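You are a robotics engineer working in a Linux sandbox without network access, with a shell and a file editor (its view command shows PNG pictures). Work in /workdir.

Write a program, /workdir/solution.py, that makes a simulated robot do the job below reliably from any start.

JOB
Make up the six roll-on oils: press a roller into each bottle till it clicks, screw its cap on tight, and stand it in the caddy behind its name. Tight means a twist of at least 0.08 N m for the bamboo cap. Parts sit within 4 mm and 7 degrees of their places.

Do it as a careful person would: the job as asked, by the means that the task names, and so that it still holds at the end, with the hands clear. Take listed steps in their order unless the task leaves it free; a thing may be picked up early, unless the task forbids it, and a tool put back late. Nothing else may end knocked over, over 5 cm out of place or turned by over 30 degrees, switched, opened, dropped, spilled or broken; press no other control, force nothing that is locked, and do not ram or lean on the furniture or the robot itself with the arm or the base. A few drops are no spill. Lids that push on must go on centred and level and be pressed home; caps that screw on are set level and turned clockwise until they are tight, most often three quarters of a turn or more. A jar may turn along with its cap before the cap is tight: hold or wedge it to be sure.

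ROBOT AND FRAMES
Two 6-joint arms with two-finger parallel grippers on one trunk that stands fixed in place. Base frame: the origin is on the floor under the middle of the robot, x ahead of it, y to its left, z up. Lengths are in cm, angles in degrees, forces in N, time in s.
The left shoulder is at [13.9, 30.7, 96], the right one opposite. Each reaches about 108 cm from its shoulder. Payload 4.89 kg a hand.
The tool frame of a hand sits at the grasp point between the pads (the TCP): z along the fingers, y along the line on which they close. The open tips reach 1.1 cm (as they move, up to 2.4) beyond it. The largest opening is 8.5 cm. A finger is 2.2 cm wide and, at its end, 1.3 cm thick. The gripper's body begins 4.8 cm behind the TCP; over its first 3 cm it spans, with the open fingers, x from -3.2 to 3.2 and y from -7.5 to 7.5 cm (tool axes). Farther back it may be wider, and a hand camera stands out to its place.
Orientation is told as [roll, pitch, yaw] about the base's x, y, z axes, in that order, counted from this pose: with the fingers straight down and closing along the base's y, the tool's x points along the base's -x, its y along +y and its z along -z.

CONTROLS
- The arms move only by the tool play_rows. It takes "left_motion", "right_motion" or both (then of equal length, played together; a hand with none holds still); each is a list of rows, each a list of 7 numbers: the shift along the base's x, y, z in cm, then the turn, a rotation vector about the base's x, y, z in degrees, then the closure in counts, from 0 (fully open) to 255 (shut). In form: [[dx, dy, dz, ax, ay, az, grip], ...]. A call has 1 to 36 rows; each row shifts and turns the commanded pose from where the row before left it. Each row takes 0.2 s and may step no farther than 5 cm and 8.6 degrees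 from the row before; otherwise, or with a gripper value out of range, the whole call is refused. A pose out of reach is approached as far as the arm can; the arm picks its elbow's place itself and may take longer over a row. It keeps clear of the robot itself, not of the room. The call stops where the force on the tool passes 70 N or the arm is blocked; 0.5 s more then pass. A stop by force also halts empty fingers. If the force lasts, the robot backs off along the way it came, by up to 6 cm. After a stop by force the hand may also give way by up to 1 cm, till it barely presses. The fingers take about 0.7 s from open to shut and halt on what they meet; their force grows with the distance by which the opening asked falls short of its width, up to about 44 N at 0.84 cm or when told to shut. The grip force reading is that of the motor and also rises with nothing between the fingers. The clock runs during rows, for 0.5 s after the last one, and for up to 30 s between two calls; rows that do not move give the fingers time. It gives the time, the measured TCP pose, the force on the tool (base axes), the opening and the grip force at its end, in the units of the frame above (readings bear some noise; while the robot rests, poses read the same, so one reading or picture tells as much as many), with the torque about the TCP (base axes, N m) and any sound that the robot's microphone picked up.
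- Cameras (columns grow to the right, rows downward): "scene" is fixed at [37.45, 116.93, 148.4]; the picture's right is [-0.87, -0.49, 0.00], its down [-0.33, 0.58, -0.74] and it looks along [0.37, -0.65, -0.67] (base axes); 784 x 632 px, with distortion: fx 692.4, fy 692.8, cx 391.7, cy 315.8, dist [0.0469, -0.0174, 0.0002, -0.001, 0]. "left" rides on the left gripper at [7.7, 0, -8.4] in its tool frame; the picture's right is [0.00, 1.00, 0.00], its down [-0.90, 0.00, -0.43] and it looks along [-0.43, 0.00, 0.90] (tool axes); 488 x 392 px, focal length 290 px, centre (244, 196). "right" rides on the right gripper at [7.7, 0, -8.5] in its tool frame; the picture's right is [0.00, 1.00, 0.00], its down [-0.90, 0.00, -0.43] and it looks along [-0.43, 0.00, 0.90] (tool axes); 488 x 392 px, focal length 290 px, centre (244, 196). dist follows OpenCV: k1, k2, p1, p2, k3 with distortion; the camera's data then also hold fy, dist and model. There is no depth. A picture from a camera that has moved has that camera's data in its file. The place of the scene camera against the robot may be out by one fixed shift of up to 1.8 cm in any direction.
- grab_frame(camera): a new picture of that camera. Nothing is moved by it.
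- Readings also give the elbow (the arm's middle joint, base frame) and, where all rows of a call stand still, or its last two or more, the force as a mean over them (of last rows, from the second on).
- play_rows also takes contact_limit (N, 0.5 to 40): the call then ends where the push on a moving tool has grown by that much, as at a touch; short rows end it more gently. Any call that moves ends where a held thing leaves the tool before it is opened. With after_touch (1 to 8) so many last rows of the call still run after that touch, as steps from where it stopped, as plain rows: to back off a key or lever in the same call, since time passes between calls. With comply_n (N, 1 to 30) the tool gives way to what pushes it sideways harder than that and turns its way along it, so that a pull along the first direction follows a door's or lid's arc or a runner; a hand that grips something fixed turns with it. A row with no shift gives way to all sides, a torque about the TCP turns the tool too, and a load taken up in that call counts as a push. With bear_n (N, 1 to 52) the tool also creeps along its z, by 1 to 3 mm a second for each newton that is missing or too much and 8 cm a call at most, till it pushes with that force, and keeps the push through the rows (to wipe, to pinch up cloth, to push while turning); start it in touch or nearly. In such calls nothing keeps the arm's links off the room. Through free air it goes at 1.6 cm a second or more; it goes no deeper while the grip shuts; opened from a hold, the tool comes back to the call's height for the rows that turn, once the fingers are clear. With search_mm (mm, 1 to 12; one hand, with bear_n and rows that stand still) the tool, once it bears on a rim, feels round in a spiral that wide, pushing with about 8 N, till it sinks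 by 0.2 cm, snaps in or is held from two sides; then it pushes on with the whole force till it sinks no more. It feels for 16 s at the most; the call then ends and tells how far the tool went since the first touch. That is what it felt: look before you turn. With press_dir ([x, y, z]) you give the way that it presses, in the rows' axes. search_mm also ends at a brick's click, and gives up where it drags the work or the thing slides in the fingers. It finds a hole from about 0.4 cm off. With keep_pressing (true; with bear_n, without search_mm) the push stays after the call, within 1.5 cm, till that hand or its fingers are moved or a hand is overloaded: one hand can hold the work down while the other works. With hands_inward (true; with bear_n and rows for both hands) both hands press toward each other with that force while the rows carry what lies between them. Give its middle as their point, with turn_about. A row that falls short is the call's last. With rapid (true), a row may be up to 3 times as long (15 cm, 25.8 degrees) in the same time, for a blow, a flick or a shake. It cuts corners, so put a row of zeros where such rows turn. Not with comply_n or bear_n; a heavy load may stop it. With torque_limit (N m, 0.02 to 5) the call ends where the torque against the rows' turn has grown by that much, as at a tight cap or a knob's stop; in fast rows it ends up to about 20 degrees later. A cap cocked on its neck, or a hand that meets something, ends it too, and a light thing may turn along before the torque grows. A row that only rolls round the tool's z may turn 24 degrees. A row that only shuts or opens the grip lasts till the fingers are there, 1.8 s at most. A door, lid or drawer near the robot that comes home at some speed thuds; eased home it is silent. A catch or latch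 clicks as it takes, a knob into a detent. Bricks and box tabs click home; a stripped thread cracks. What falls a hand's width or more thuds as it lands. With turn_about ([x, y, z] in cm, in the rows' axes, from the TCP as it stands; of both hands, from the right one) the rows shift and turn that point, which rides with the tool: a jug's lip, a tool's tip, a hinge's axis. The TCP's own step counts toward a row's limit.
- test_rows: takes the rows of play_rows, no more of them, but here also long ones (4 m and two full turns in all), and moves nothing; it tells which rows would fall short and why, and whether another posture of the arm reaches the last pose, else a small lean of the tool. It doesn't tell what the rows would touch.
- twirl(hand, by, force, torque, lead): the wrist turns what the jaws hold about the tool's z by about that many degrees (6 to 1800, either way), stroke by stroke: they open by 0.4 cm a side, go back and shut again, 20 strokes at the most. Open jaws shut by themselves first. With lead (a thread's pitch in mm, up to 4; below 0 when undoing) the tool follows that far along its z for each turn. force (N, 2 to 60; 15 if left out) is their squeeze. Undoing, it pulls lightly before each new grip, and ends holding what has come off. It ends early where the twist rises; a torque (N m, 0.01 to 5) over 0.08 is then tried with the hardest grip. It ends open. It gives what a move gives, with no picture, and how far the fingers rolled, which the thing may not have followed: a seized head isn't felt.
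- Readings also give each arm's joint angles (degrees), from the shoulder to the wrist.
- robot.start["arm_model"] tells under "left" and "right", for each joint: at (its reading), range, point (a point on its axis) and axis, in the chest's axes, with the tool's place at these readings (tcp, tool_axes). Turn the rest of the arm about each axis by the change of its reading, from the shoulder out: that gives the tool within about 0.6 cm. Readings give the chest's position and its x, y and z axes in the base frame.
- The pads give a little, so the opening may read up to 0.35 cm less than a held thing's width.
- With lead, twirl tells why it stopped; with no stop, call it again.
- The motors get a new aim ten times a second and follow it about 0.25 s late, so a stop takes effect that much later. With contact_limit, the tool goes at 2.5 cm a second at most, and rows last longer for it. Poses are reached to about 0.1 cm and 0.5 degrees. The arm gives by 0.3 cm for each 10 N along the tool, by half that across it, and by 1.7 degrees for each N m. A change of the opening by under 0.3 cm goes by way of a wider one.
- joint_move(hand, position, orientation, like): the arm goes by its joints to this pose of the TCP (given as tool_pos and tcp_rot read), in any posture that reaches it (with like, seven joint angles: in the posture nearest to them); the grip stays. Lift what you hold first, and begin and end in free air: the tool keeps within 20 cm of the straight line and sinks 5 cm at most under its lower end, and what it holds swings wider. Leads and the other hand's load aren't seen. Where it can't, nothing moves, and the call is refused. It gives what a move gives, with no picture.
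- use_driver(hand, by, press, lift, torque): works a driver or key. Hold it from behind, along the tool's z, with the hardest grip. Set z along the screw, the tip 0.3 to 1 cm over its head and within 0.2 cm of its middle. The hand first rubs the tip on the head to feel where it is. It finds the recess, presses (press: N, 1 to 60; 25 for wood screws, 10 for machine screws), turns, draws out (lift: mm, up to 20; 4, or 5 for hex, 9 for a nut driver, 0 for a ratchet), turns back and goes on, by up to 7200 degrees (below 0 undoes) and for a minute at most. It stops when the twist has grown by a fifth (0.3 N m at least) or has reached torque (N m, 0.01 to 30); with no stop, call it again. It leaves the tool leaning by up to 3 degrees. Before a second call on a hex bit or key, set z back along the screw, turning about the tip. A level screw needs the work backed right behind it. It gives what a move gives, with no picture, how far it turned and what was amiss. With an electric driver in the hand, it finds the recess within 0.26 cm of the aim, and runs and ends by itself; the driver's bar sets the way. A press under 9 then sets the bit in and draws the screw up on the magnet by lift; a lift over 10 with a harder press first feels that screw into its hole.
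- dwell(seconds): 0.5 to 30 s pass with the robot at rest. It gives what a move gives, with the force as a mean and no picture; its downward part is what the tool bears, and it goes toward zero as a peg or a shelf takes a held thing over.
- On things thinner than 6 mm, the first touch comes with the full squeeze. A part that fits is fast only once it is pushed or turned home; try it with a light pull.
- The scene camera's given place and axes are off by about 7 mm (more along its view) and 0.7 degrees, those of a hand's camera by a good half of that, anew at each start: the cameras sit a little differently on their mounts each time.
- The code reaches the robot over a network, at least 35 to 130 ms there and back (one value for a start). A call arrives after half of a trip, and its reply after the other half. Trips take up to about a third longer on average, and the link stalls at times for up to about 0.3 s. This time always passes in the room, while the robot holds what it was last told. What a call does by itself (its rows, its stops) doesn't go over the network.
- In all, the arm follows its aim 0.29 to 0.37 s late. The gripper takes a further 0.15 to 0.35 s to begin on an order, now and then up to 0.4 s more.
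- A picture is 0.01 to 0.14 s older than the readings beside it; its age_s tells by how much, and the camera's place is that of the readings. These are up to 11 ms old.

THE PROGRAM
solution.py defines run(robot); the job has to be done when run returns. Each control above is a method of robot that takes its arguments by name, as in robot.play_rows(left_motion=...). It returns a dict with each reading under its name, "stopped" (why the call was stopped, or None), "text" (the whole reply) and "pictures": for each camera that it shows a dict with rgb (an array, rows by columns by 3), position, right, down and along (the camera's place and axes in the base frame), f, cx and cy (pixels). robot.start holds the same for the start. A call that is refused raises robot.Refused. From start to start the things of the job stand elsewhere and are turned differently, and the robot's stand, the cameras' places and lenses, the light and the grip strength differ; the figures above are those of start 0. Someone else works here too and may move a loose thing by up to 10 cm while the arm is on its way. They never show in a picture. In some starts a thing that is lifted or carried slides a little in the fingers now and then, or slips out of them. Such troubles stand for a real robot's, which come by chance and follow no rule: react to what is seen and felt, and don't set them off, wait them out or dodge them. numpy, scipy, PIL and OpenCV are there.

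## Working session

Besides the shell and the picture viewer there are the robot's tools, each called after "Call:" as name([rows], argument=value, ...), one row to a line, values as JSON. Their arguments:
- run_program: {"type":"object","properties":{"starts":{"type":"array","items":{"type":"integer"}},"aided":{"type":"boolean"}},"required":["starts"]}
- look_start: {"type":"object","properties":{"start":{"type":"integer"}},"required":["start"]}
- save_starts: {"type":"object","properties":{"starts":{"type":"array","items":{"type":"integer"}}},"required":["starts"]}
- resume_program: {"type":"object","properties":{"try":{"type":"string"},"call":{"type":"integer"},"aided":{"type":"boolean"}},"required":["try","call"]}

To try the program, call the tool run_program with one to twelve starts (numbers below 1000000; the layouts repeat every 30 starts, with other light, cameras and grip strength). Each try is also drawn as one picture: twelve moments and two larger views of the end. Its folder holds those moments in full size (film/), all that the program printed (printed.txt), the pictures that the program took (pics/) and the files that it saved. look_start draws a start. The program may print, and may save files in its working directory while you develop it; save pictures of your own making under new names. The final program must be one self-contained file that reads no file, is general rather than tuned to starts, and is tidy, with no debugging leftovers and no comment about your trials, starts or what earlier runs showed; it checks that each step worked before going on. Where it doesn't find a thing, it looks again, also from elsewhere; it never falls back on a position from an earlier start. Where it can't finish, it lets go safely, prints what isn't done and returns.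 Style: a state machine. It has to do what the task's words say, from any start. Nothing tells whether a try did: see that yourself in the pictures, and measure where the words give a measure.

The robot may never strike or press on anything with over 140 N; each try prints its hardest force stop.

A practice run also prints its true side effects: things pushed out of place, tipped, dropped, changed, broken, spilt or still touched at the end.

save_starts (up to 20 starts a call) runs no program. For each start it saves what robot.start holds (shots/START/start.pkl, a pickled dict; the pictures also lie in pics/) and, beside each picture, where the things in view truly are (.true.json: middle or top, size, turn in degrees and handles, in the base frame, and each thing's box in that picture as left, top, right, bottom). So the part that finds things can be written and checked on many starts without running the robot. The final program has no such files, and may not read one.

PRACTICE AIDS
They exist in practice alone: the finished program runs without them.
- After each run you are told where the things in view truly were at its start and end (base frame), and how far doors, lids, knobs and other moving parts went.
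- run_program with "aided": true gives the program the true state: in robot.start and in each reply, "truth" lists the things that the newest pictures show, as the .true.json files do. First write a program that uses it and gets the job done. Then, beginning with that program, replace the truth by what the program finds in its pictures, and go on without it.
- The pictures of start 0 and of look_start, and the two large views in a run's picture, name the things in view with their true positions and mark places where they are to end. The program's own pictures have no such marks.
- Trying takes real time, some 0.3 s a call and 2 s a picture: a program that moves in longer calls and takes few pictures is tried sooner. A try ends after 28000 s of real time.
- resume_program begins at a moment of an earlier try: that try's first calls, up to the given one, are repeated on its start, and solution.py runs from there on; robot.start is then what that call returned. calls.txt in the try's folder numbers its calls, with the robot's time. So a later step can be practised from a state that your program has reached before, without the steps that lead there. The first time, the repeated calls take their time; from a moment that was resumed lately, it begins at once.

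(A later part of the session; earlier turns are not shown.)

Call:
run_program(starts=[127,128,129,130,164,166,168,180,183,185,191,199], aided=false)

```text
start 127: the program ran to its end; ended at 1851 s after 788 calls; force stops 0; side effects: none; picture: runs/027_start127/film.png
truly, at the start (base frame, cm): walnut oil caddy middle [92.4, 52.8, 75.6], turned -103.0 degrees; red roll-on bottle middle [79.7, 50.4, 77.7], turned -94.0 degrees; orange roll-on bottle middle [65.7, 62.5, 77.7], turned -126.0 degrees; yellow roll-on bottle middle [78.3, 43.9, 77.7], turned -16.0 degrees; green roll-on bottle middle [68.0, 49.4, 77.7], turned -92.0 degrees; blue roll-on bottle middle [72.7, 66.3, 77.7], turned -162.0 degrees; purple roll-on bottle middle [78.0, 61.2, 77.7], turned -52.0 degrees; roller insert middle [65.1, 68.6, 75.1], turned -172.0 degrees; bamboo cap middle [69.4, 34.4, 75.6], turned 163.0 degrees; roller insert middle [64.9, 78.9, 75.1], turned 124.0 degrees; bamboo cap middle [76.9, 37.3, 75.6], turned -56.0 degrees; roller insert middle [87.2, 86.4, 75.1], turned -85.0 degrees; bamboo cap middle [68.4, 20.9, 75.6], turned 159.0 degrees; roller insert middle [68.2, 88.4, 75.1], turned 143.0 degrees; bamboo cap middle [74.6, 32.1, 75.6], turned -124.0 degrees; roller insert middle [72.8, 58.8, 75.1], turned -126.0 degrees
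truly, at the end (base frame, cm): walnut oil caddy middle [92.4, 52.8, 75.6], turned -102.0 degrees; red roll-on bottle middle [96.5, 66.2, 78.7], turned -110.0 degrees; orange roll-on bottle middle [95.4, 60.8, 78.7], turned -94.0 degrees; yellow roll-on bottle middle [94.1, 55.4, 78.7], turned -19.0 degrees; green roll-on bottle middle [92.9, 49.9, 78.7], turned -47.0 degrees; blue roll-on bottle middle [91.7, 44.4, 78.7], turned -147.0 degrees; purple roll-on bottle middle [90.6, 38.9, 78.7], turned -124.0 degrees; bamboo cap middle [90.6, 38.9, 82.8], turned -149.0 degrees; bamboo cap middle [96.5, 66.2, 82.8], turned -15.0 degrees; bamboo cap middle [95.4, 60.8, 82.8], turned -19.0 degrees; bamboo cap middle [94.1, 55.4, 82.8], turned -40.0 degrees; bamboo cap middle [91.7, 44.4, 82.8], turned 31.0 degrees; bamboo cap middle [92.9, 49.9, 82.8], turned -178.0 degrees; clay saucer middle [67.0, -26.0, 74.6], turned -90.0 degrees; clay saucer middle [67.0, -35.0, 74.6], turned -90.0 degrees; tall bamboo frame middle [84.2, -18.0, 75.5], turned 180.0 degrees
PRESS_ROLLER: the left fingers didn't close on the roller.
6 of 6 oils are made up and stand in the caddy.

start 128: the program ran to its end; ended at 1687 s after 708 calls; force stops 0; side effects: none; picture: runs/027_start128/film.png
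truly, at the start (base frame, cm): walnut oil caddy middle [91.6, 51.0, 75.6], turned -92.0 degrees; red roll-on bottle middle [77.6, 47.9, 77.7], turned 98.0 degrees; orange roll-on bottle middle [73.5, 61.1, 77.7], turned -126.0 degrees; yellow roll-on bottle middle [74.8, 41.5, 77.7], turned -55.0 degrees; green roll-on bottle middle [63.4, 47.6, 77.7], turned -65.0 degrees; blue roll-on bottle middle [72.9, 53.0, 77.7], turned -122.0 degrees; purple roll-on bottle middle [81.3, 53.6, 77.7], turned -105.0 degrees; roller insert middle [77.0, 70.3, 75.1], turned 99.0 degrees; bamboo cap middle [64.2, 37.6, 75.6], turned -138.0 degrees; roller insert middle [68.5, 62.7, 75.1], turned -138.0 degrees; bamboo cap middle [63.3, 27.3, 75.6], turned -98.0 degrees; roller insert middle [80.9, 70.7, 75.1], turned -119.0 degrees; bamboo cap middle [85.8, 30.1, 75.6], turned -111.0 degrees; roller insert middle [82.2, 62.3, 75.1], turned -3.0 degrees; bamboo cap middle [82.3, 39.0, 75.6], turned 180.0 degrees; roller insert middle [62.7, 84.2, 75.1], turned 83.0 degrees
truly, at the end (base frame, cm): walnut oil caddy middle [91.6, 51.0, 75.6], turned -92.0 degrees; red roll-on bottle middle [93.2, 65.0, 78.7], turned 39.0 degrees; orange roll-on bottle middle [92.9, 59.4, 78.7], turned -96.0 degrees; yellow roll-on bottle middle [92.8, 53.8, 78.7], turned -64.0 degrees; green roll-on bottle middle [92.7, 48.2, 78.7], turned -19.0 degrees; blue roll-on bottle middle [92.5, 42.5, 78.7], turned -88.0 degrees; purple roll-on bottle middle [92.3, 37.0, 78.7], turned -123.0 degrees; bamboo cap middle [92.5, 42.5, 82.8], turned -26.0 degrees; bamboo cap middle [92.7, 48.2, 82.8], turned 34.0 degrees; bamboo cap middle [92.3, 37.0, 82.8], turned -68.0 degrees; bamboo cap middle [93.2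, 65.0, 82.8], turned -90.0 degrees; bamboo cap middle [92.8, 53.8, 82.8], turned 45.0 degrees; bamboo cap middle [92.9, 59.4, 82.8], turned 26.0 degrees; tall bamboo frame middle [84.2, -18.0, 75.5], turned 180.0 degrees; roller holder middle [75.5, 80.5, 74.9], turned -90.0 degrees
6 of 6 oils are made up and stand in the caddy.

start 129: the program ran to its end; ended at 1772 s after 787 calls; force stops 0; side effects: none; picture: runs/027_start129/film.png
truly, at the start (base frame, cm): walnut oil caddy middle [91.6, 54.9, 75.6], turned -90.0 degrees; red roll-on bottle middle [80.0, 49.3, 77.7], turned -75.0 degrees; orange roll-on bottle middle [67.3, 60.1, 77.7], turned -92.0 degrees; yellow roll-on bottle middle [81.8, 39.9, 77.7], turned -83.0 degrees; green roll-on bottle middle [63.2, 52.8, 77.7], turned -111.0 degrees; blue roll-on bottle middle [68.5, 54.0, 77.7], turned -92.0 degrees; purple roll-on bottle middle [78.5, 53.7, 77.7], turned -92.0 degrees; roller insert middle [84.5, 51.4, 75.1], turned -62.0 degrees; bamboo cap middle [72.4, 39.3, 75.6], turned -65.0 degrees; roller insert middle [83.3, 44.5, 75.1], turned -161.0 degrees; bamboo cap middle [71.1, 26.5, 75.6], turned -67.0 degrees; roller insert middle [80.8, 62.8, 75.1], turned 77.0 degrees; bamboo cap middle [71.9, 15.4, 75.6], turned -124.0 degrees; roller insert middle [77.3, 62.9, 75.1], turned 35.0 degrees; bamboo cap middle [84.3, 32.9, 75.6], turned -112.0 degrees; roller insert middle [71.6, 69.6, 75.1], turned -131.0 degrees
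truly, at the end (base frame, cm): walnut oil caddy middle [91.6, 54.8, 75.6], turned -90.0 degrees; red roll-on bottle middle [92.8, 68.9, 78.7], turned -120.0 degrees; orange roll-on bottle middle [92.8, 63.3, 78.7], turned -114.0 degrees; yellow roll-on bottle middle [92.9, 57.6, 78.7], turned -85.0 degrees; green roll-on bottle middle [92.9, 52.1, 78.7], turned -88.0 degrees; blue roll-on bottle middle [92.9, 46.4, 78.7], turned -1.0 degrees; purple roll-on bottle middle [92.9, 40.8, 78.7], turned -94.0 degrees; bamboo cap middle [92.9, 40.8, 82.8], turned 8.0 degrees; bamboo cap middle [92.9, 46.4, 82.8], turned 69.0 degrees; bamboo cap middle [92.8, 63.3, 82.8], turned -11.0 degrees; bamboo cap middle [92.9, 57.6, 82.8], turned -23.0 degrees; bamboo cap middle [92.8, 68.9, 82.8], turned 16.0 degrees; bamboo cap middle [92.9, 52.1, 82.8], turned 49.0 degrees; clay saucer middle [67.0, -26.0, 74.6], turned -90.0 degrees; clay saucer middle [67.0, -35.0, 74.6], turned -90.0 degrees; tall bamboo frame middle [84.2, -18.0, 75.5], turned 180.0 degrees
PRESS_ROLLER: the left fingers didn't close on the roller.
6 of 6 oils are made up and stand in the caddy.

start 130: the program ran to its end; ended at 2033 s after 854 calls; force stops 0; side effects: none; picture: runs/027_start130/film.png
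truly, at the start (base frame, cm): walnut oil caddy middle [94.1, 53.4, 75.6], turned -90.0 degrees; red roll-on bottle middle [84.1, 60.8, 77.7], turned -54.0 degrees; orange roll-on bottle middle [67.7, 65.3, 77.7], turned -129.0 degrees; yellow roll-on bottle middle [74.8, 48.9, 77.7], turned -58.0 degrees; green roll-on bottle middle [66.0, 46.4, 77.7], turned 121.0 degrees; blue roll-on bottle middle [68.7, 52.8, 77.7], turned 49.0 degrees; purple roll-on bottle middle [76.2, 59.3, 77.7], turned -90.0 degrees; roller insert middle [86.2, 47.6, 75.1], turned 154.0 degrees; bamboo cap middle [75.7, 42.8, 75.6], turned -102.0 degrees; roller insert middle [65.1, 59.4, 75.1], turned -172.0 degrees; bamboo cap middle [65.0, 23.9, 75.6], turned -104.0 degrees; roller insert middle [67.8, 72.0, 75.1], turned -158.0 degrees; bamboo cap middle [80.0, 11.5, 75.6], turned -100.0 degrees; roller insert middle [77.8, 68.7, 75.1], turned -165.0 degrees; bamboo cap middle [72.2, 37.7, 75.6], turned 101.0 degrees; roller insert middle [76.5, 92.7, 75.1], turned -45.0 degrees
truly, at the end (base frame, cm): walnut oil caddy middle [94.1, 53.4, 75.6], turned -90.0 degrees; red roll-on bottle middle [95.4, 67.4, 78.7], turned -50.0 degrees; orange roll-on bottle middle [95.3, 61.8, 78.7], turned -96.0 degrees; yellow roll-on bottle middle [95.3, 56.2, 78.7], turned -64.0 degrees; green roll-on bottle middle [95.3, 50.7, 78.7], turned 133.0 degrees; blue roll-on bottle middle [95.3, 44.9, 78.7], turned -28.0 degrees; purple roll-on bottle middle [95.3, 39.4, 78.7], turned -168.0 degrees; bamboo cap middle [95.3, 39.4, 82.8], turned -7.0 degrees; bamboo cap middle [95.3, 50.7, 82.8], turned -107.0 degrees; bamboo cap middle [95.3, 61.8, 82.8], turned 63.0 degrees; bamboo cap middle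 [95.3, 44.9, 82.8], turned 97.0 degrees; bamboo cap middle [95.3, 56.2, 82.8], turned -14.0 degrees; bamboo cap middle [95.4, 67.4, 82.8], turned -32.0 degrees; clay saucer middle [67.0, -26.0, 74.6], turned -90.0 degrees; tall bamboo frame middle [84.2, -18.0, 75.5], turned 180.0 degrees; roller holder middle [75.5, 80.5, 74.9], turned -90.0 degrees
SEAT_CAP: the left fingers didn't close on the cap.
PRESS_ROLLER: the roller is no longer in the fingers.
6 of 6 oils are made up and stand in the caddy.

start 164: the program ran to its end; ended at 2198 s after 966 calls; force stops 0; side effects: none; picture: runs/027_start164/film.png
truly, at the start (base frame, cm): walnut oil caddy middle [89.6, 49.8, 75.6], turned -83.0 degrees; red roll-on bottle middle [75.4, 51.1, 77.7], turned -93.0 degrees; orange roll-on bottle middle [71.0, 63.2, 77.7], turned 135.0 degrees; yellow roll-on bottle middle [74.1, 41.0, 77.7], turned -4.0 degrees; green roll-on bottle middle [68.2, 45.6, 77.7], turned -105.0 degrees; blue roll-on bottle middle [80.3, 45.6, 77.7], turned -89.0 degrees; purple roll-on bottle middle [74.8, 58.3, 77.7], turned -171.0 degrees; roller insert middle [94.2, 71.3, 75.1], turned -67.0 degrees; bamboo cap middle [68.6, 37.4, 75.6], turned -90.0 degrees; roller insert middle [66.2, 59.6, 75.1], turned -19.0 degrees; bamboo cap middle [68.6, 27.3, 75.6], turned -89.0 degrees; roller insert middle [63.3, 78.6, 75.1], turned -7.0 degrees; bamboo cap middle [83.7, 10.8, 75.6], turned -79.0 degrees; roller insert middle [70.5, 57.7, 75.1], turned 29.0 degrees; bamboo cap middle [75.2, 31.9, 75.6], turned -90.0 degrees; roller insert middle [83.0, 82.7, 75.1], turned -88.0 degrees
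truly, at the end (base frame, cm): walnut oil caddy middle [89.6, 49.8, 75.6], turned -83.0 degrees; red roll-on bottle middle [89.1, 63.9, 78.7], turned -76.0 degrees; orange roll-on bottle middle [89.7, 58.4, 78.7], turned -30.0 degrees; yellow roll-on bottle middle [90.4, 52.7, 78.7], turned -2.0 degrees; green roll-on bottle middle [91.1, 47.2, 78.7], turned -49.0 degrees; blue roll-on bottle middle [91.8, 41.5, 78.7], turned -74.0 degrees; purple roll-on bottle middle [92.5, 36.1, 78.7], turned 110.0 degrees; bamboo cap middle [89.1, 63.9, 82.8], turned -29.0 degrees; bamboo cap middle [89.7, 58.4, 82.8], turned 62.0 degrees; bamboo cap middle [91.1, 47.2, 82.8], turned 84.0 degrees; bamboo cap middle [90.4, 52.7, 82.8], turned -47.0 degrees; bamboo cap middle [91.8, 41.5, 82.8], turned 74.0 degrees; bamboo cap middle [92.5, 36.1, 82.8], turned 28.0 degrees; tall bamboo frame middle [84.2, -18.0, 75.5], turned 180.0 degrees; roller holder middle [75.5, 80.5, 74.9], turned -90.0 degrees
SEAT_CAP: the left fingers didn't close on the cap.
CLAMP: the bottle is no longer in the fingers.
CLAMP: the bottle is no longer in the fingers.
6 of 6 oils are made up and stand in the caddy.

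start 166: the program ran to its end; ended at 1755 s after 719 calls; force stops 0; side effects: none; picture: runs/027_start166/film.png
truly, at the start (base frame, cm): walnut oil caddy middle [90.1, 48.6, 75.6], turned -88.0 degrees; red roll-on bottle middle [78.0, 55.9, 77.7], turned 140.0 degrees; orange roll-on bottle middle [78.6, 67.4, 77.7], turned -118.0 degrees; yellow roll-on bottle middle [80.5, 41.4, 77.7], turned 107.0 degrees; green roll-on bottle middle [74.8, 45.2, 77.7], turned 167.0 degrees; blue roll-on bottle middle [67.7, 45.6, 77.7], turned -114.0 degrees; purple roll-on bottle middle [77.8, 60.5, 77.7], turned -90.0 degrees; roller insert middle [82.0, 50.6, 75.1], turned 23.0 degrees; bamboo cap middle [73.2, 31.3, 75.6], turned -82.0 degrees; roller insert middle [98.0, 70.4, 75.1], turned 20.0 degrees; bamboo cap middle [84.0, 16.1, 75.6], turned -101.0 degrees; roller insert middle [71.2, 97.4, 75.1], turned 144.0 degrees; bamboo cap middle [81.9, 9.1, 75.6], turned -18.0 degrees; roller insert middle [84.1, 80.2, 75.1], turned 1.0 degrees; bamboo cap middle [89.3, 23.6, 75.6], turned -123.0 degrees; roller insert middle [82.4, 56.6, 75.1], turned -84.0 degrees
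truly, at the end (base frame, cm): walnut oil caddy middle [90.0, 48.6, 75.6], turned -87.0 degrees; red roll-on bottle middle [90.4, 62.6, 78.7], turned -160.0 degrees; orange roll-on bottle middle [90.9, 57.1, 78.7], turned -88.0 degrees; yellow roll-on bottle middle [91.1, 51.5, 78.7], turned 48.0 degrees; green roll-on bottle middle [91.3, 45.8, 78.7], turned -134.0 degrees; blue roll-on bottle middle [91.6, 40.2, 78.7], turned -54.0 degrees; purple roll-on bottle middle [92.0, 34.6, 78.7], turned -147.0 degrees; bamboo cap middle [90.9, 57.1, 82.9], turned 61.0 degrees; bamboo cap middle [90.4, 62.6, 82.9], turned 67.0 degrees; bamboo cap middle [91.6, 40.2, 82.8], turned 119.0 degrees; bamboo cap middle [92.0, 34.6, 82.8], turned -31.0 degrees; bamboo cap middle [91.1, 51.5, 82.8], turned -2.0 degrees; bamboo cap middle [91.3, 45.8, 82.8], turned 31.0 degrees; clay saucer middle [67.0, -26.0, 74.6], turned -90.0 degrees; clay saucer middle [67.0, -35.0, 74.6], turned -90.0 degrees; tall bamboo frame middle [84.2, -18.0, 75.5], turned 180.0 degrees
SEAT_CAP: the left fingers didn't close on the cap.
6 of 6 oils are made up and stand in the caddy.

start 168: the program ran to its end; ended at 1616 s after 685 calls; force stops 0; side effects: none; picture: runs/027_start168/film.png
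truly, at the start (base frame, cm): walnut oil caddy middle [88.7, 50.6, 75.6], turned -89.0 degrees; red roll-on bottle middle [76.8, 52.3, 77.7], turned -38.0 degrees; orange roll-on bottle middle [69.2, 67.3, 77.7], turned -74.0 degrees; yellow roll-on bottle middle [78.5, 45.9, 77.7], turned -168.0 degrees; green roll-on bottle middle [71.6, 47.5, 77.7], turned 136.0 degrees; blue roll-on bottle middle [65.8, 48.0, 77.7], turned -103.0 degrees; purple roll-on bottle middle [72.9, 57.4, 77.7], turned -68.0 degrees; roller insert middle [93.4, 73.7, 75.1], turned -27.0 degrees; bamboo cap middle [66.9, 30.8, 75.6], turned -24.0 degrees; roller insert middle [83.5, 78.4, 75.1], turned -178.0 degrees; bamboo cap middle [72.2, 24.2, 75.6], turned -103.0 degrees; roller insert middle [98.2, 59.2, 75.1], turned 32.0 degrees; bamboo cap middle [77.3, 12.1, 75.6], turned -123.0 degrees; roller insert middle [74.5, 66.4, 75.1], turned -176.0 degrees; bamboo cap middle [69.2, 41.6, 75.6], turned -127.0 degrees; roller insert middle [87.0, 77.0, 75.1], turned 152.0 degrees
truly, at the end (base frame, cm): walnut oil caddy middle [88.5, 50.6, 75.6], turned -89.0 degrees; red roll-on bottle middle [89.4, 64.6, 78.7], turned -8.0 degrees; orange roll-on bottle middle [89.5, 59.0, 78.7], turned -43.0 degrees; yellow roll-on bottle middle [89.7, 53.5, 78.7], turned -129.0 degrees; green roll-on bottle middle [89.8, 47.9, 78.7], turned -161.0 degrees; blue roll-on bottle middle [89.8, 42.2, 78.7], turned -64.0 degrees; purple roll-on bottle middle [89.9, 36.7, 78.7], turned -101.0 degrees; bamboo cap middle [89.5, 59.0, 82.8], turned 110.0 degrees; bamboo cap middle [89.9, 36.7, 82.8], turned -30.0 degrees; bamboo cap middle [89.8, 42.2, 82.8], turned 25.0 degrees; bamboo cap middle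 [89.8, 47.9, 82.8], turned 41.0 degrees; bamboo cap middle [89.7, 53.5, 82.8], turned -14.0 degrees; bamboo cap middle [89.4, 64.6, 82.8], turned 0.0 degrees; tall bamboo frame middle [84.2, -18.0, 75.5], turned 180.0 degrees; roller holder middle [75.5, 80.5, 74.9], turned -90.0 degrees
6 of 6 oils are made up and stand in the caddy.

start 180: the program ran to its end; ended at 1549 s after 672 calls; force stops 0; side effects: none; picture: runs/027_start180/film.png
truly, at the start (base frame, cm): walnut oil caddy middle [91.2, 49.1, 75.6], turned -76.0 degrees; red roll-on bottle middle [77.2, 55.4, 77.7], turned -46.0 degrees; orange roll-on bottle middle [65.9, 48.5, 77.7], turned 58.0 degrees; yellow roll-on bottle middle [73.1, 47.9, 77.7], turned 28.0 degrees; green roll-on bottle middle [79.8, 41.8, 77.7], turned 107.0 degrees; blue roll-on bottle middle [66.8, 57.6, 77.7], turned -114.0 degrees; purple roll-on bottle middle [75.2, 60.9, 77.7], turned -91.0 degrees; roller insert middle [63.6, 73.8, 75.1], turned -122.0 degrees; bamboo cap middle [72.9, 29.1, 75.6], turned -96.0 degrees; roller insert middle [80.1, 60.6, 75.1], turned 129.0 degrees; bamboo cap middle [67.0, 30.8, 75.6], turned -120.0 degrees; roller insert middle [92.6, 73.6, 75.1], turned 145.0 degrees; bamboo cap middle [73.8, 13.0, 75.6], turned -70.0 degrees; roller insert middle [92.8, 77.1, 75.1], turned -95.0 degrees; bamboo cap middle [67.6, 43.1, 75.6], turned -103.0 degrees; roller insert middle [83.2, 97.0, 75.1], turned 85.0 degrees
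truly, at the end (base frame, cm): walnut oil caddy middle [91.2, 49.1, 75.6], turned -76.0 degrees; red roll-on bottle middle [89.0, 63.0, 78.7], turned -76.0 degrees; orange roll-on bottle middle [90.3, 57.5, 78.7], turned 111.0 degrees; yellow roll-on bottle middle [91.6, 52.1, 78.7], turned 87.0 degrees; green roll-on bottle middle [93.0, 46.6, 78.7], turned 107.0 degrees; blue roll-on bottle middle [94.3, 41.1, 78.7], turned 169.0 degrees; purple roll-on bottle middle [95.6, 35.7, 78.7], turned -122.0 degrees; bamboo cap middle [93.0, 46.6, 82.8], turned 8.0 degrees; bamboo cap middle [90.3, 57.5, 82.8], turned 25.0 degrees; bamboo cap middle [94.3, 41.1, 82.8], turned -42.0 degrees; bamboo cap middle [91.6, 52.1, 82.8], turned 94.0 degrees; bamboo cap middle [95.6, 35.7, 82.8], turned 1.0 degrees; bamboo cap middle [89.0, 63.0, 82.8], turned 0.0 degrees; clay saucer middle [67.0, -26.0, 74.6], turned -90.0 degrees; tall bamboo frame middle [84.2, -18.0, 75.5], turned 180.0 degrees; roller holder middle [75.5, 80.5, 74.9], turned -90.0 degrees
6 of 6 oils are made up and stand in the caddy.

start 183: the program ran to its end; ended at 1607 s after 686 calls; force stops 0; side effects: none; picture: runs/027_start183/film.png
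truly, at the start (base frame, cm): walnut oil caddy middle [87.1, 50.1, 75.6], turned -90.0 degrees; red roll-on bottle middle [78.5, 52.6, 77.7], turned -69.0 degrees; orange roll-on bottle middle [71.0, 61.9, 77.7], turned -126.0 degrees; yellow roll-on bottle middle [79.3, 41.2, 77.7], turned 106.0 degrees; green roll-on bottle middle [73.1, 43.2, 77.7], turned -120.0 degrees; blue roll-on bottle middle [66.7, 47.2, 77.7], turned -133.0 degrees; purple roll-on bottle middle [86.0, 71.3, 77.7], turned -17.0 degrees; roller insert middle [73.9, 56.9, 75.1], turned -123.0 degrees; bamboo cap middle [68.5, 30.3, 75.6], turned -25.0 degrees; roller insert middle [95.2, 52.7, 75.1], turned -177.0 degrees; bamboo cap middle [85.5, 18.3, 75.6], turned 175.0 degrees; roller insert middle [66.6, 73.0, 75.1], turned -103.0 degrees; bamboo cap middle [71.8, 15.7, 75.6], turned -79.0 degrees; roller insert middle [97.4, 73.5, 75.1], turned 63.0 degrees; bamboo cap middle [77.3, 30.8, 75.6], turned -114.0 degrees; roller insert middle [71.5, 51.5, 75.1], turned -13.0 degrees
truly, at the end (base frame, cm): walnut oil caddy middle [87.1, 50.2, 75.6], turned -90.0 degrees; red roll-on bottle middle [88.3, 64.3, 78.7], turned -54.0 degrees; orange roll-on bottle middle [88.2, 58.7, 78.7], turned -97.0 degrees; yellow roll-on bottle middle [88.3, 53.0, 78.7], turned 104.0 degrees; green roll-on bottle middle [88.3, 47.5, 78.7], turned -75.0 degrees; blue roll-on bottle middle [88.2, 41.9, 78.7], turned -88.0 degrees; purple roll-on bottle middle [88.3, 36.1, 78.7], turned -93.0 degrees; bamboo cap middle [88.3, 47.5, 82.8], turned 96.0 degrees; bamboo cap middle [88.3, 64.3, 82.8], turned -80.0 degrees; bamboo cap middle [88.2, 58.7, 82.8], turned 39.0 degrees; bamboo cap middle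 [88.3, 36.1, 82.9], turned -31.0 degrees; bamboo cap middle [88.2, 41.9, 82.8], turned 35.0 degrees; bamboo cap middle [88.3, 53.0, 82.9], turned -12.0 degrees; tall bamboo frame middle [84.2, -18.0, 75.5], turned 180.0 degrees; roller holder middle [75.5, 80.5, 74.9], turned -90.0 degrees
6 of 6 oils are made up and stand in the caddy.

start 185: the program ran to its end; ended at 1651 s after 714 calls; force stops 0; side effects: none; picture: runs/027_start185/film.png
truly, at the start (base frame, cm): walnut oil caddy middle [91.2, 52.3, 75.6], turned -80.0 degrees; red roll-on bottle middle [76.4, 53.9, 77.7], turned -161.0 degrees; orange roll-on bottle middle [64.7, 52.9, 77.7], turned -103.0 degrees; yellow roll-on bottle middle [74.4, 42.6, 77.7], turned -52.0 degrees; green roll-on bottle middle [63.9, 48.0, 77.7], turned -71.0 degrees; blue roll-on bottle middle [70.7, 57.4, 77.7], turned -98.0 degrees; purple roll-on bottle middle [77.7, 59.5, 77.7], turned -103.0 degrees; roller insert middle [63.6, 61.4, 75.1], turned -174.0 degrees; bamboo cap middle [67.9, 41.7, 75.6], turned -105.0 degrees; roller insert middle [74.2, 95.5, 75.1], turned -43.0 degrees; bamboo cap middle [71.3, 24.2, 75.6], turned -94.0 degrees; roller insert middle [63.3, 73.9, 75.1], turned -34.0 degrees; bamboo cap middle [85.3, 12.6, 75.6], turned -57.0 degrees; roller insert middle [82.6, 92.6, 75.1], turned -8.0 degrees; bamboo cap middle [75.8, 36.0, 75.6], turned -146.0 degrees; roller insert middle [77.8, 71.3, 76.1], turned 95.0 degrees
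truly, at the end (base frame, cm): walnut oil caddy middle [91.2, 52.3, 75.6], turned -80.0 degrees; red roll-on bottle middle [89.9, 66.2, 78.7], turned -147.0 degrees; orange roll-on bottle middle [90.9, 60.7, 78.7], turned -71.0 degrees; yellow roll-on bottle middle [91.9, 55.2, 78.7], turned -51.0 degrees; green roll-on bottle middle [93.0, 49.8, 78.7], turned -10.0 degrees; blue roll-on bottle middle [94.0, 44.2, 78.7], turned -52.0 degrees; purple roll-on bottle middle [94.9, 38.7, 78.7], turned -134.0 degrees; bamboo cap middle [93.0, 49.8, 82.8], turned 28.0 degrees; bamboo cap middle [94.0, 44.2, 82.8], turned 36.0 degrees; bamboo cap middle [90.9, 60.7, 82.9], turned 110.0 degrees; bamboo cap middle [89.9, 66.2, 82.8], turned 4.0 degrees; bamboo cap middle [94.9, 38.7, 82.8], turned -53.0 degrees; bamboo cap middle [91.9, 55.2, 82.8], turned -55.0 degrees; roller holder middle [76.1, 76.1, 74.9], turned -100.0 degrees; tall bamboo frame middle [84.2, -18.0, 75.5], turned 180.0 degrees
6 of 6 oils are made up and stand in the caddy.

start 191: the program ran to its end; ended at 1548 s after 632 calls; force stops 0; side effects: none; picture: runs/027_start191/film.png
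truly, at the start (base frame, cm): walnut oil caddy middle [94.4, 50.4, 75.6], turned -88.0 degrees; red roll-on bottle middle [81.1, 55.8, 77.7], turned -62.0 degrees; orange roll-on bottle middle [70.0, 62.8, 77.7], turned -150.0 degrees; yellow roll-on bottle middle [76.1, 44.6, 77.7], turned 170.0 degrees; green roll-on bottle middle [68.9, 41.0, 77.7], turned -51.0 degrees; blue roll-on bottle middle [74.7, 49.9, 77.7], turned -118.0 degrees; purple roll-on bottle middle [76.5, 63.2, 77.7], turned -77.0 degrees; roller insert middle [80.6, 68.5, 75.1], turned 41.0 degrees; bamboo cap middle [83.9, 35.5, 75.6], turned -91.0 degrees; roller insert middle [66.8, 52.8, 75.1], turned -42.0 degrees; bamboo cap middle [72.5, 30.5, 75.6], turned -66.0 degrees; roller insert middle [64.6, 96.0, 75.1], turned -107.0 degrees; bamboo cap middle [85.9, 10.1, 75.6], turned 10.0 degrees; roller insert middle [70.2, 67.8, 75.1], turned -14.0 degrees; bamboo cap middle [91.2, 27.4, 75.6], turned -68.0 degrees; roller insert middle [81.1, 92.5, 75.1], turned -108.0 degrees
truly, at the end (base frame, cm): walnut oil caddy middle [94.3, 50.4, 75.6], turned -88.0 degrees; red roll-on bottle middle [95.1, 64.5, 78.7], turned -49.0 degrees; orange roll-on bottle middle [95.2, 58.8, 78.7], turned -103.0 degrees; yellow roll-on bottle middle [95.4, 53.3, 78.7], turned -146.0 degrees; green roll-on bottle middle [95.5, 47.7, 78.7], turned 13.0 degrees; blue roll-on bottle middle [95.8, 42.1, 78.7], turned -179.0 degrees; purple roll-on bottle middle [96.0, 36.5, 78.7], turned -107.0 degrees; bamboo cap middle [96.0, 36.5, 82.8], turned -17.0 degrees; bamboo cap middle [95.2, 58.8, 82.8], turned 86.0 degrees; bamboo cap middle [95.5, 47.7, 82.8], turned 173.0 degrees; bamboo cap middle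 [95.1, 64.5, 82.8], turned 82.0 degrees; bamboo cap middle [95.8, 42.1, 82.8], turned -49.0 degrees; bamboo cap middle [95.4, 53.3, 82.8], turned 67.0 degrees; clay saucer middle [67.0, -26.0, 74.6], turned -90.0 degrees; clay saucer middle [67.0, -35.0, 74.6], turned -90.0 degrees; tall bamboo frame middle [84.2, -18.0, 75.5], turned 180.0 degrees
6 of 6 oils are made up and stand in the caddy.

start 199: the program ran to its end; ended at 1891 s after 748 calls; force stops 0; side effects: none; picture: runs/027_start199/film.png
truly, at the start (base frame, cm): walnut oil caddy middle [90.0, 52.3, 75.6], turned -90.0 degrees; red roll-on bottle middle [77.2, 53.0, 77.7], turned -32.0 degrees; orange roll-on bottle middle [71.8, 58.2, 77.7], turned -157.0 degrees; yellow roll-on bottle middle [73.1, 48.1, 77.7], turned -84.0 degrees; green roll-on bottle middle [71.3, 39.8, 77.7], turned -87.0 degrees; blue roll-on bottle middle [65.6, 45.5, 77.7], turned -111.0 degrees; purple roll-on bottle middle [78.7, 62.1, 77.7], turned -88.0 degrees; roller insert middle [96.5, 74.6, 75.1], turned 142.0 degrees; bamboo cap middle [83.6, 25.2, 75.6], turned -121.0 degrees; roller insert middle [76.7, 58.1, 75.1], turned -21.0 degrees; bamboo cap middle [73.1, 26.5, 75.6], turned -69.0 degrees; roller insert middle [81.9, 56.7, 75.1], turned 164.0 degrees; bamboo cap middle [83.8, 9.9, 75.6], turned -100.0 degrees; roller insert middle [76.2, 66.6, 75.1], turned -19.0 degrees; bamboo cap middle [76.4, 42.0, 75.6], turned -124.0 degrees; roller insert middle [97.7, 65.5, 75.1], turned 152.0 degrees
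truly, at the end (base frame, cm): walnut oil caddy middle [90.0, 52.4, 75.6], turned -91.0 degrees; red roll-on bottle middle [91.5, 66.4, 78.7], turned -21.0 degrees; orange roll-on bottle middle [91.3, 60.8, 78.7], turned -132.0 degrees; yellow roll-on bottle middle [91.2, 55.1, 78.7], turned -81.0 degrees; green roll-on bottle middle [91.1, 49.5, 78.7], turned -41.0 degrees; blue roll-on bottle middle [91.0, 44.0, 78.7], turned -64.0 degrees; purple roll-on bottle middle [91.0, 38.4, 78.7], turned -122.0 degrees; bamboo cap middle [91.5, 66.4, 82.8], turned 27.0 degrees; bamboo cap middle [91.2, 55.1, 82.8], turned 23.0 degrees; bamboo cap middle [91.0, 44.0, 82.8], turned 55.0 degrees; bamboo cap middle [91.0, 38.4, 82.9], turned -35.0 degrees; bamboo cap middle [91.3, 60.8, 82.8], turned 32.0 degrees; bamboo cap middle [91.1, 49.5, 82.9], turned 62.0 degrees; clay saucer middle [67.0, -26.0, 74.6], turned -90.0 degrees; tall bamboo frame middle [84.2, -18.0, 75.5], turned 180.0 degrees; roller holder middle [75.5, 80.5, 74.9], turned -90.0 degrees
STOW: the oil drags.
6 of 6 oils are made up and stand in the caddy.
```

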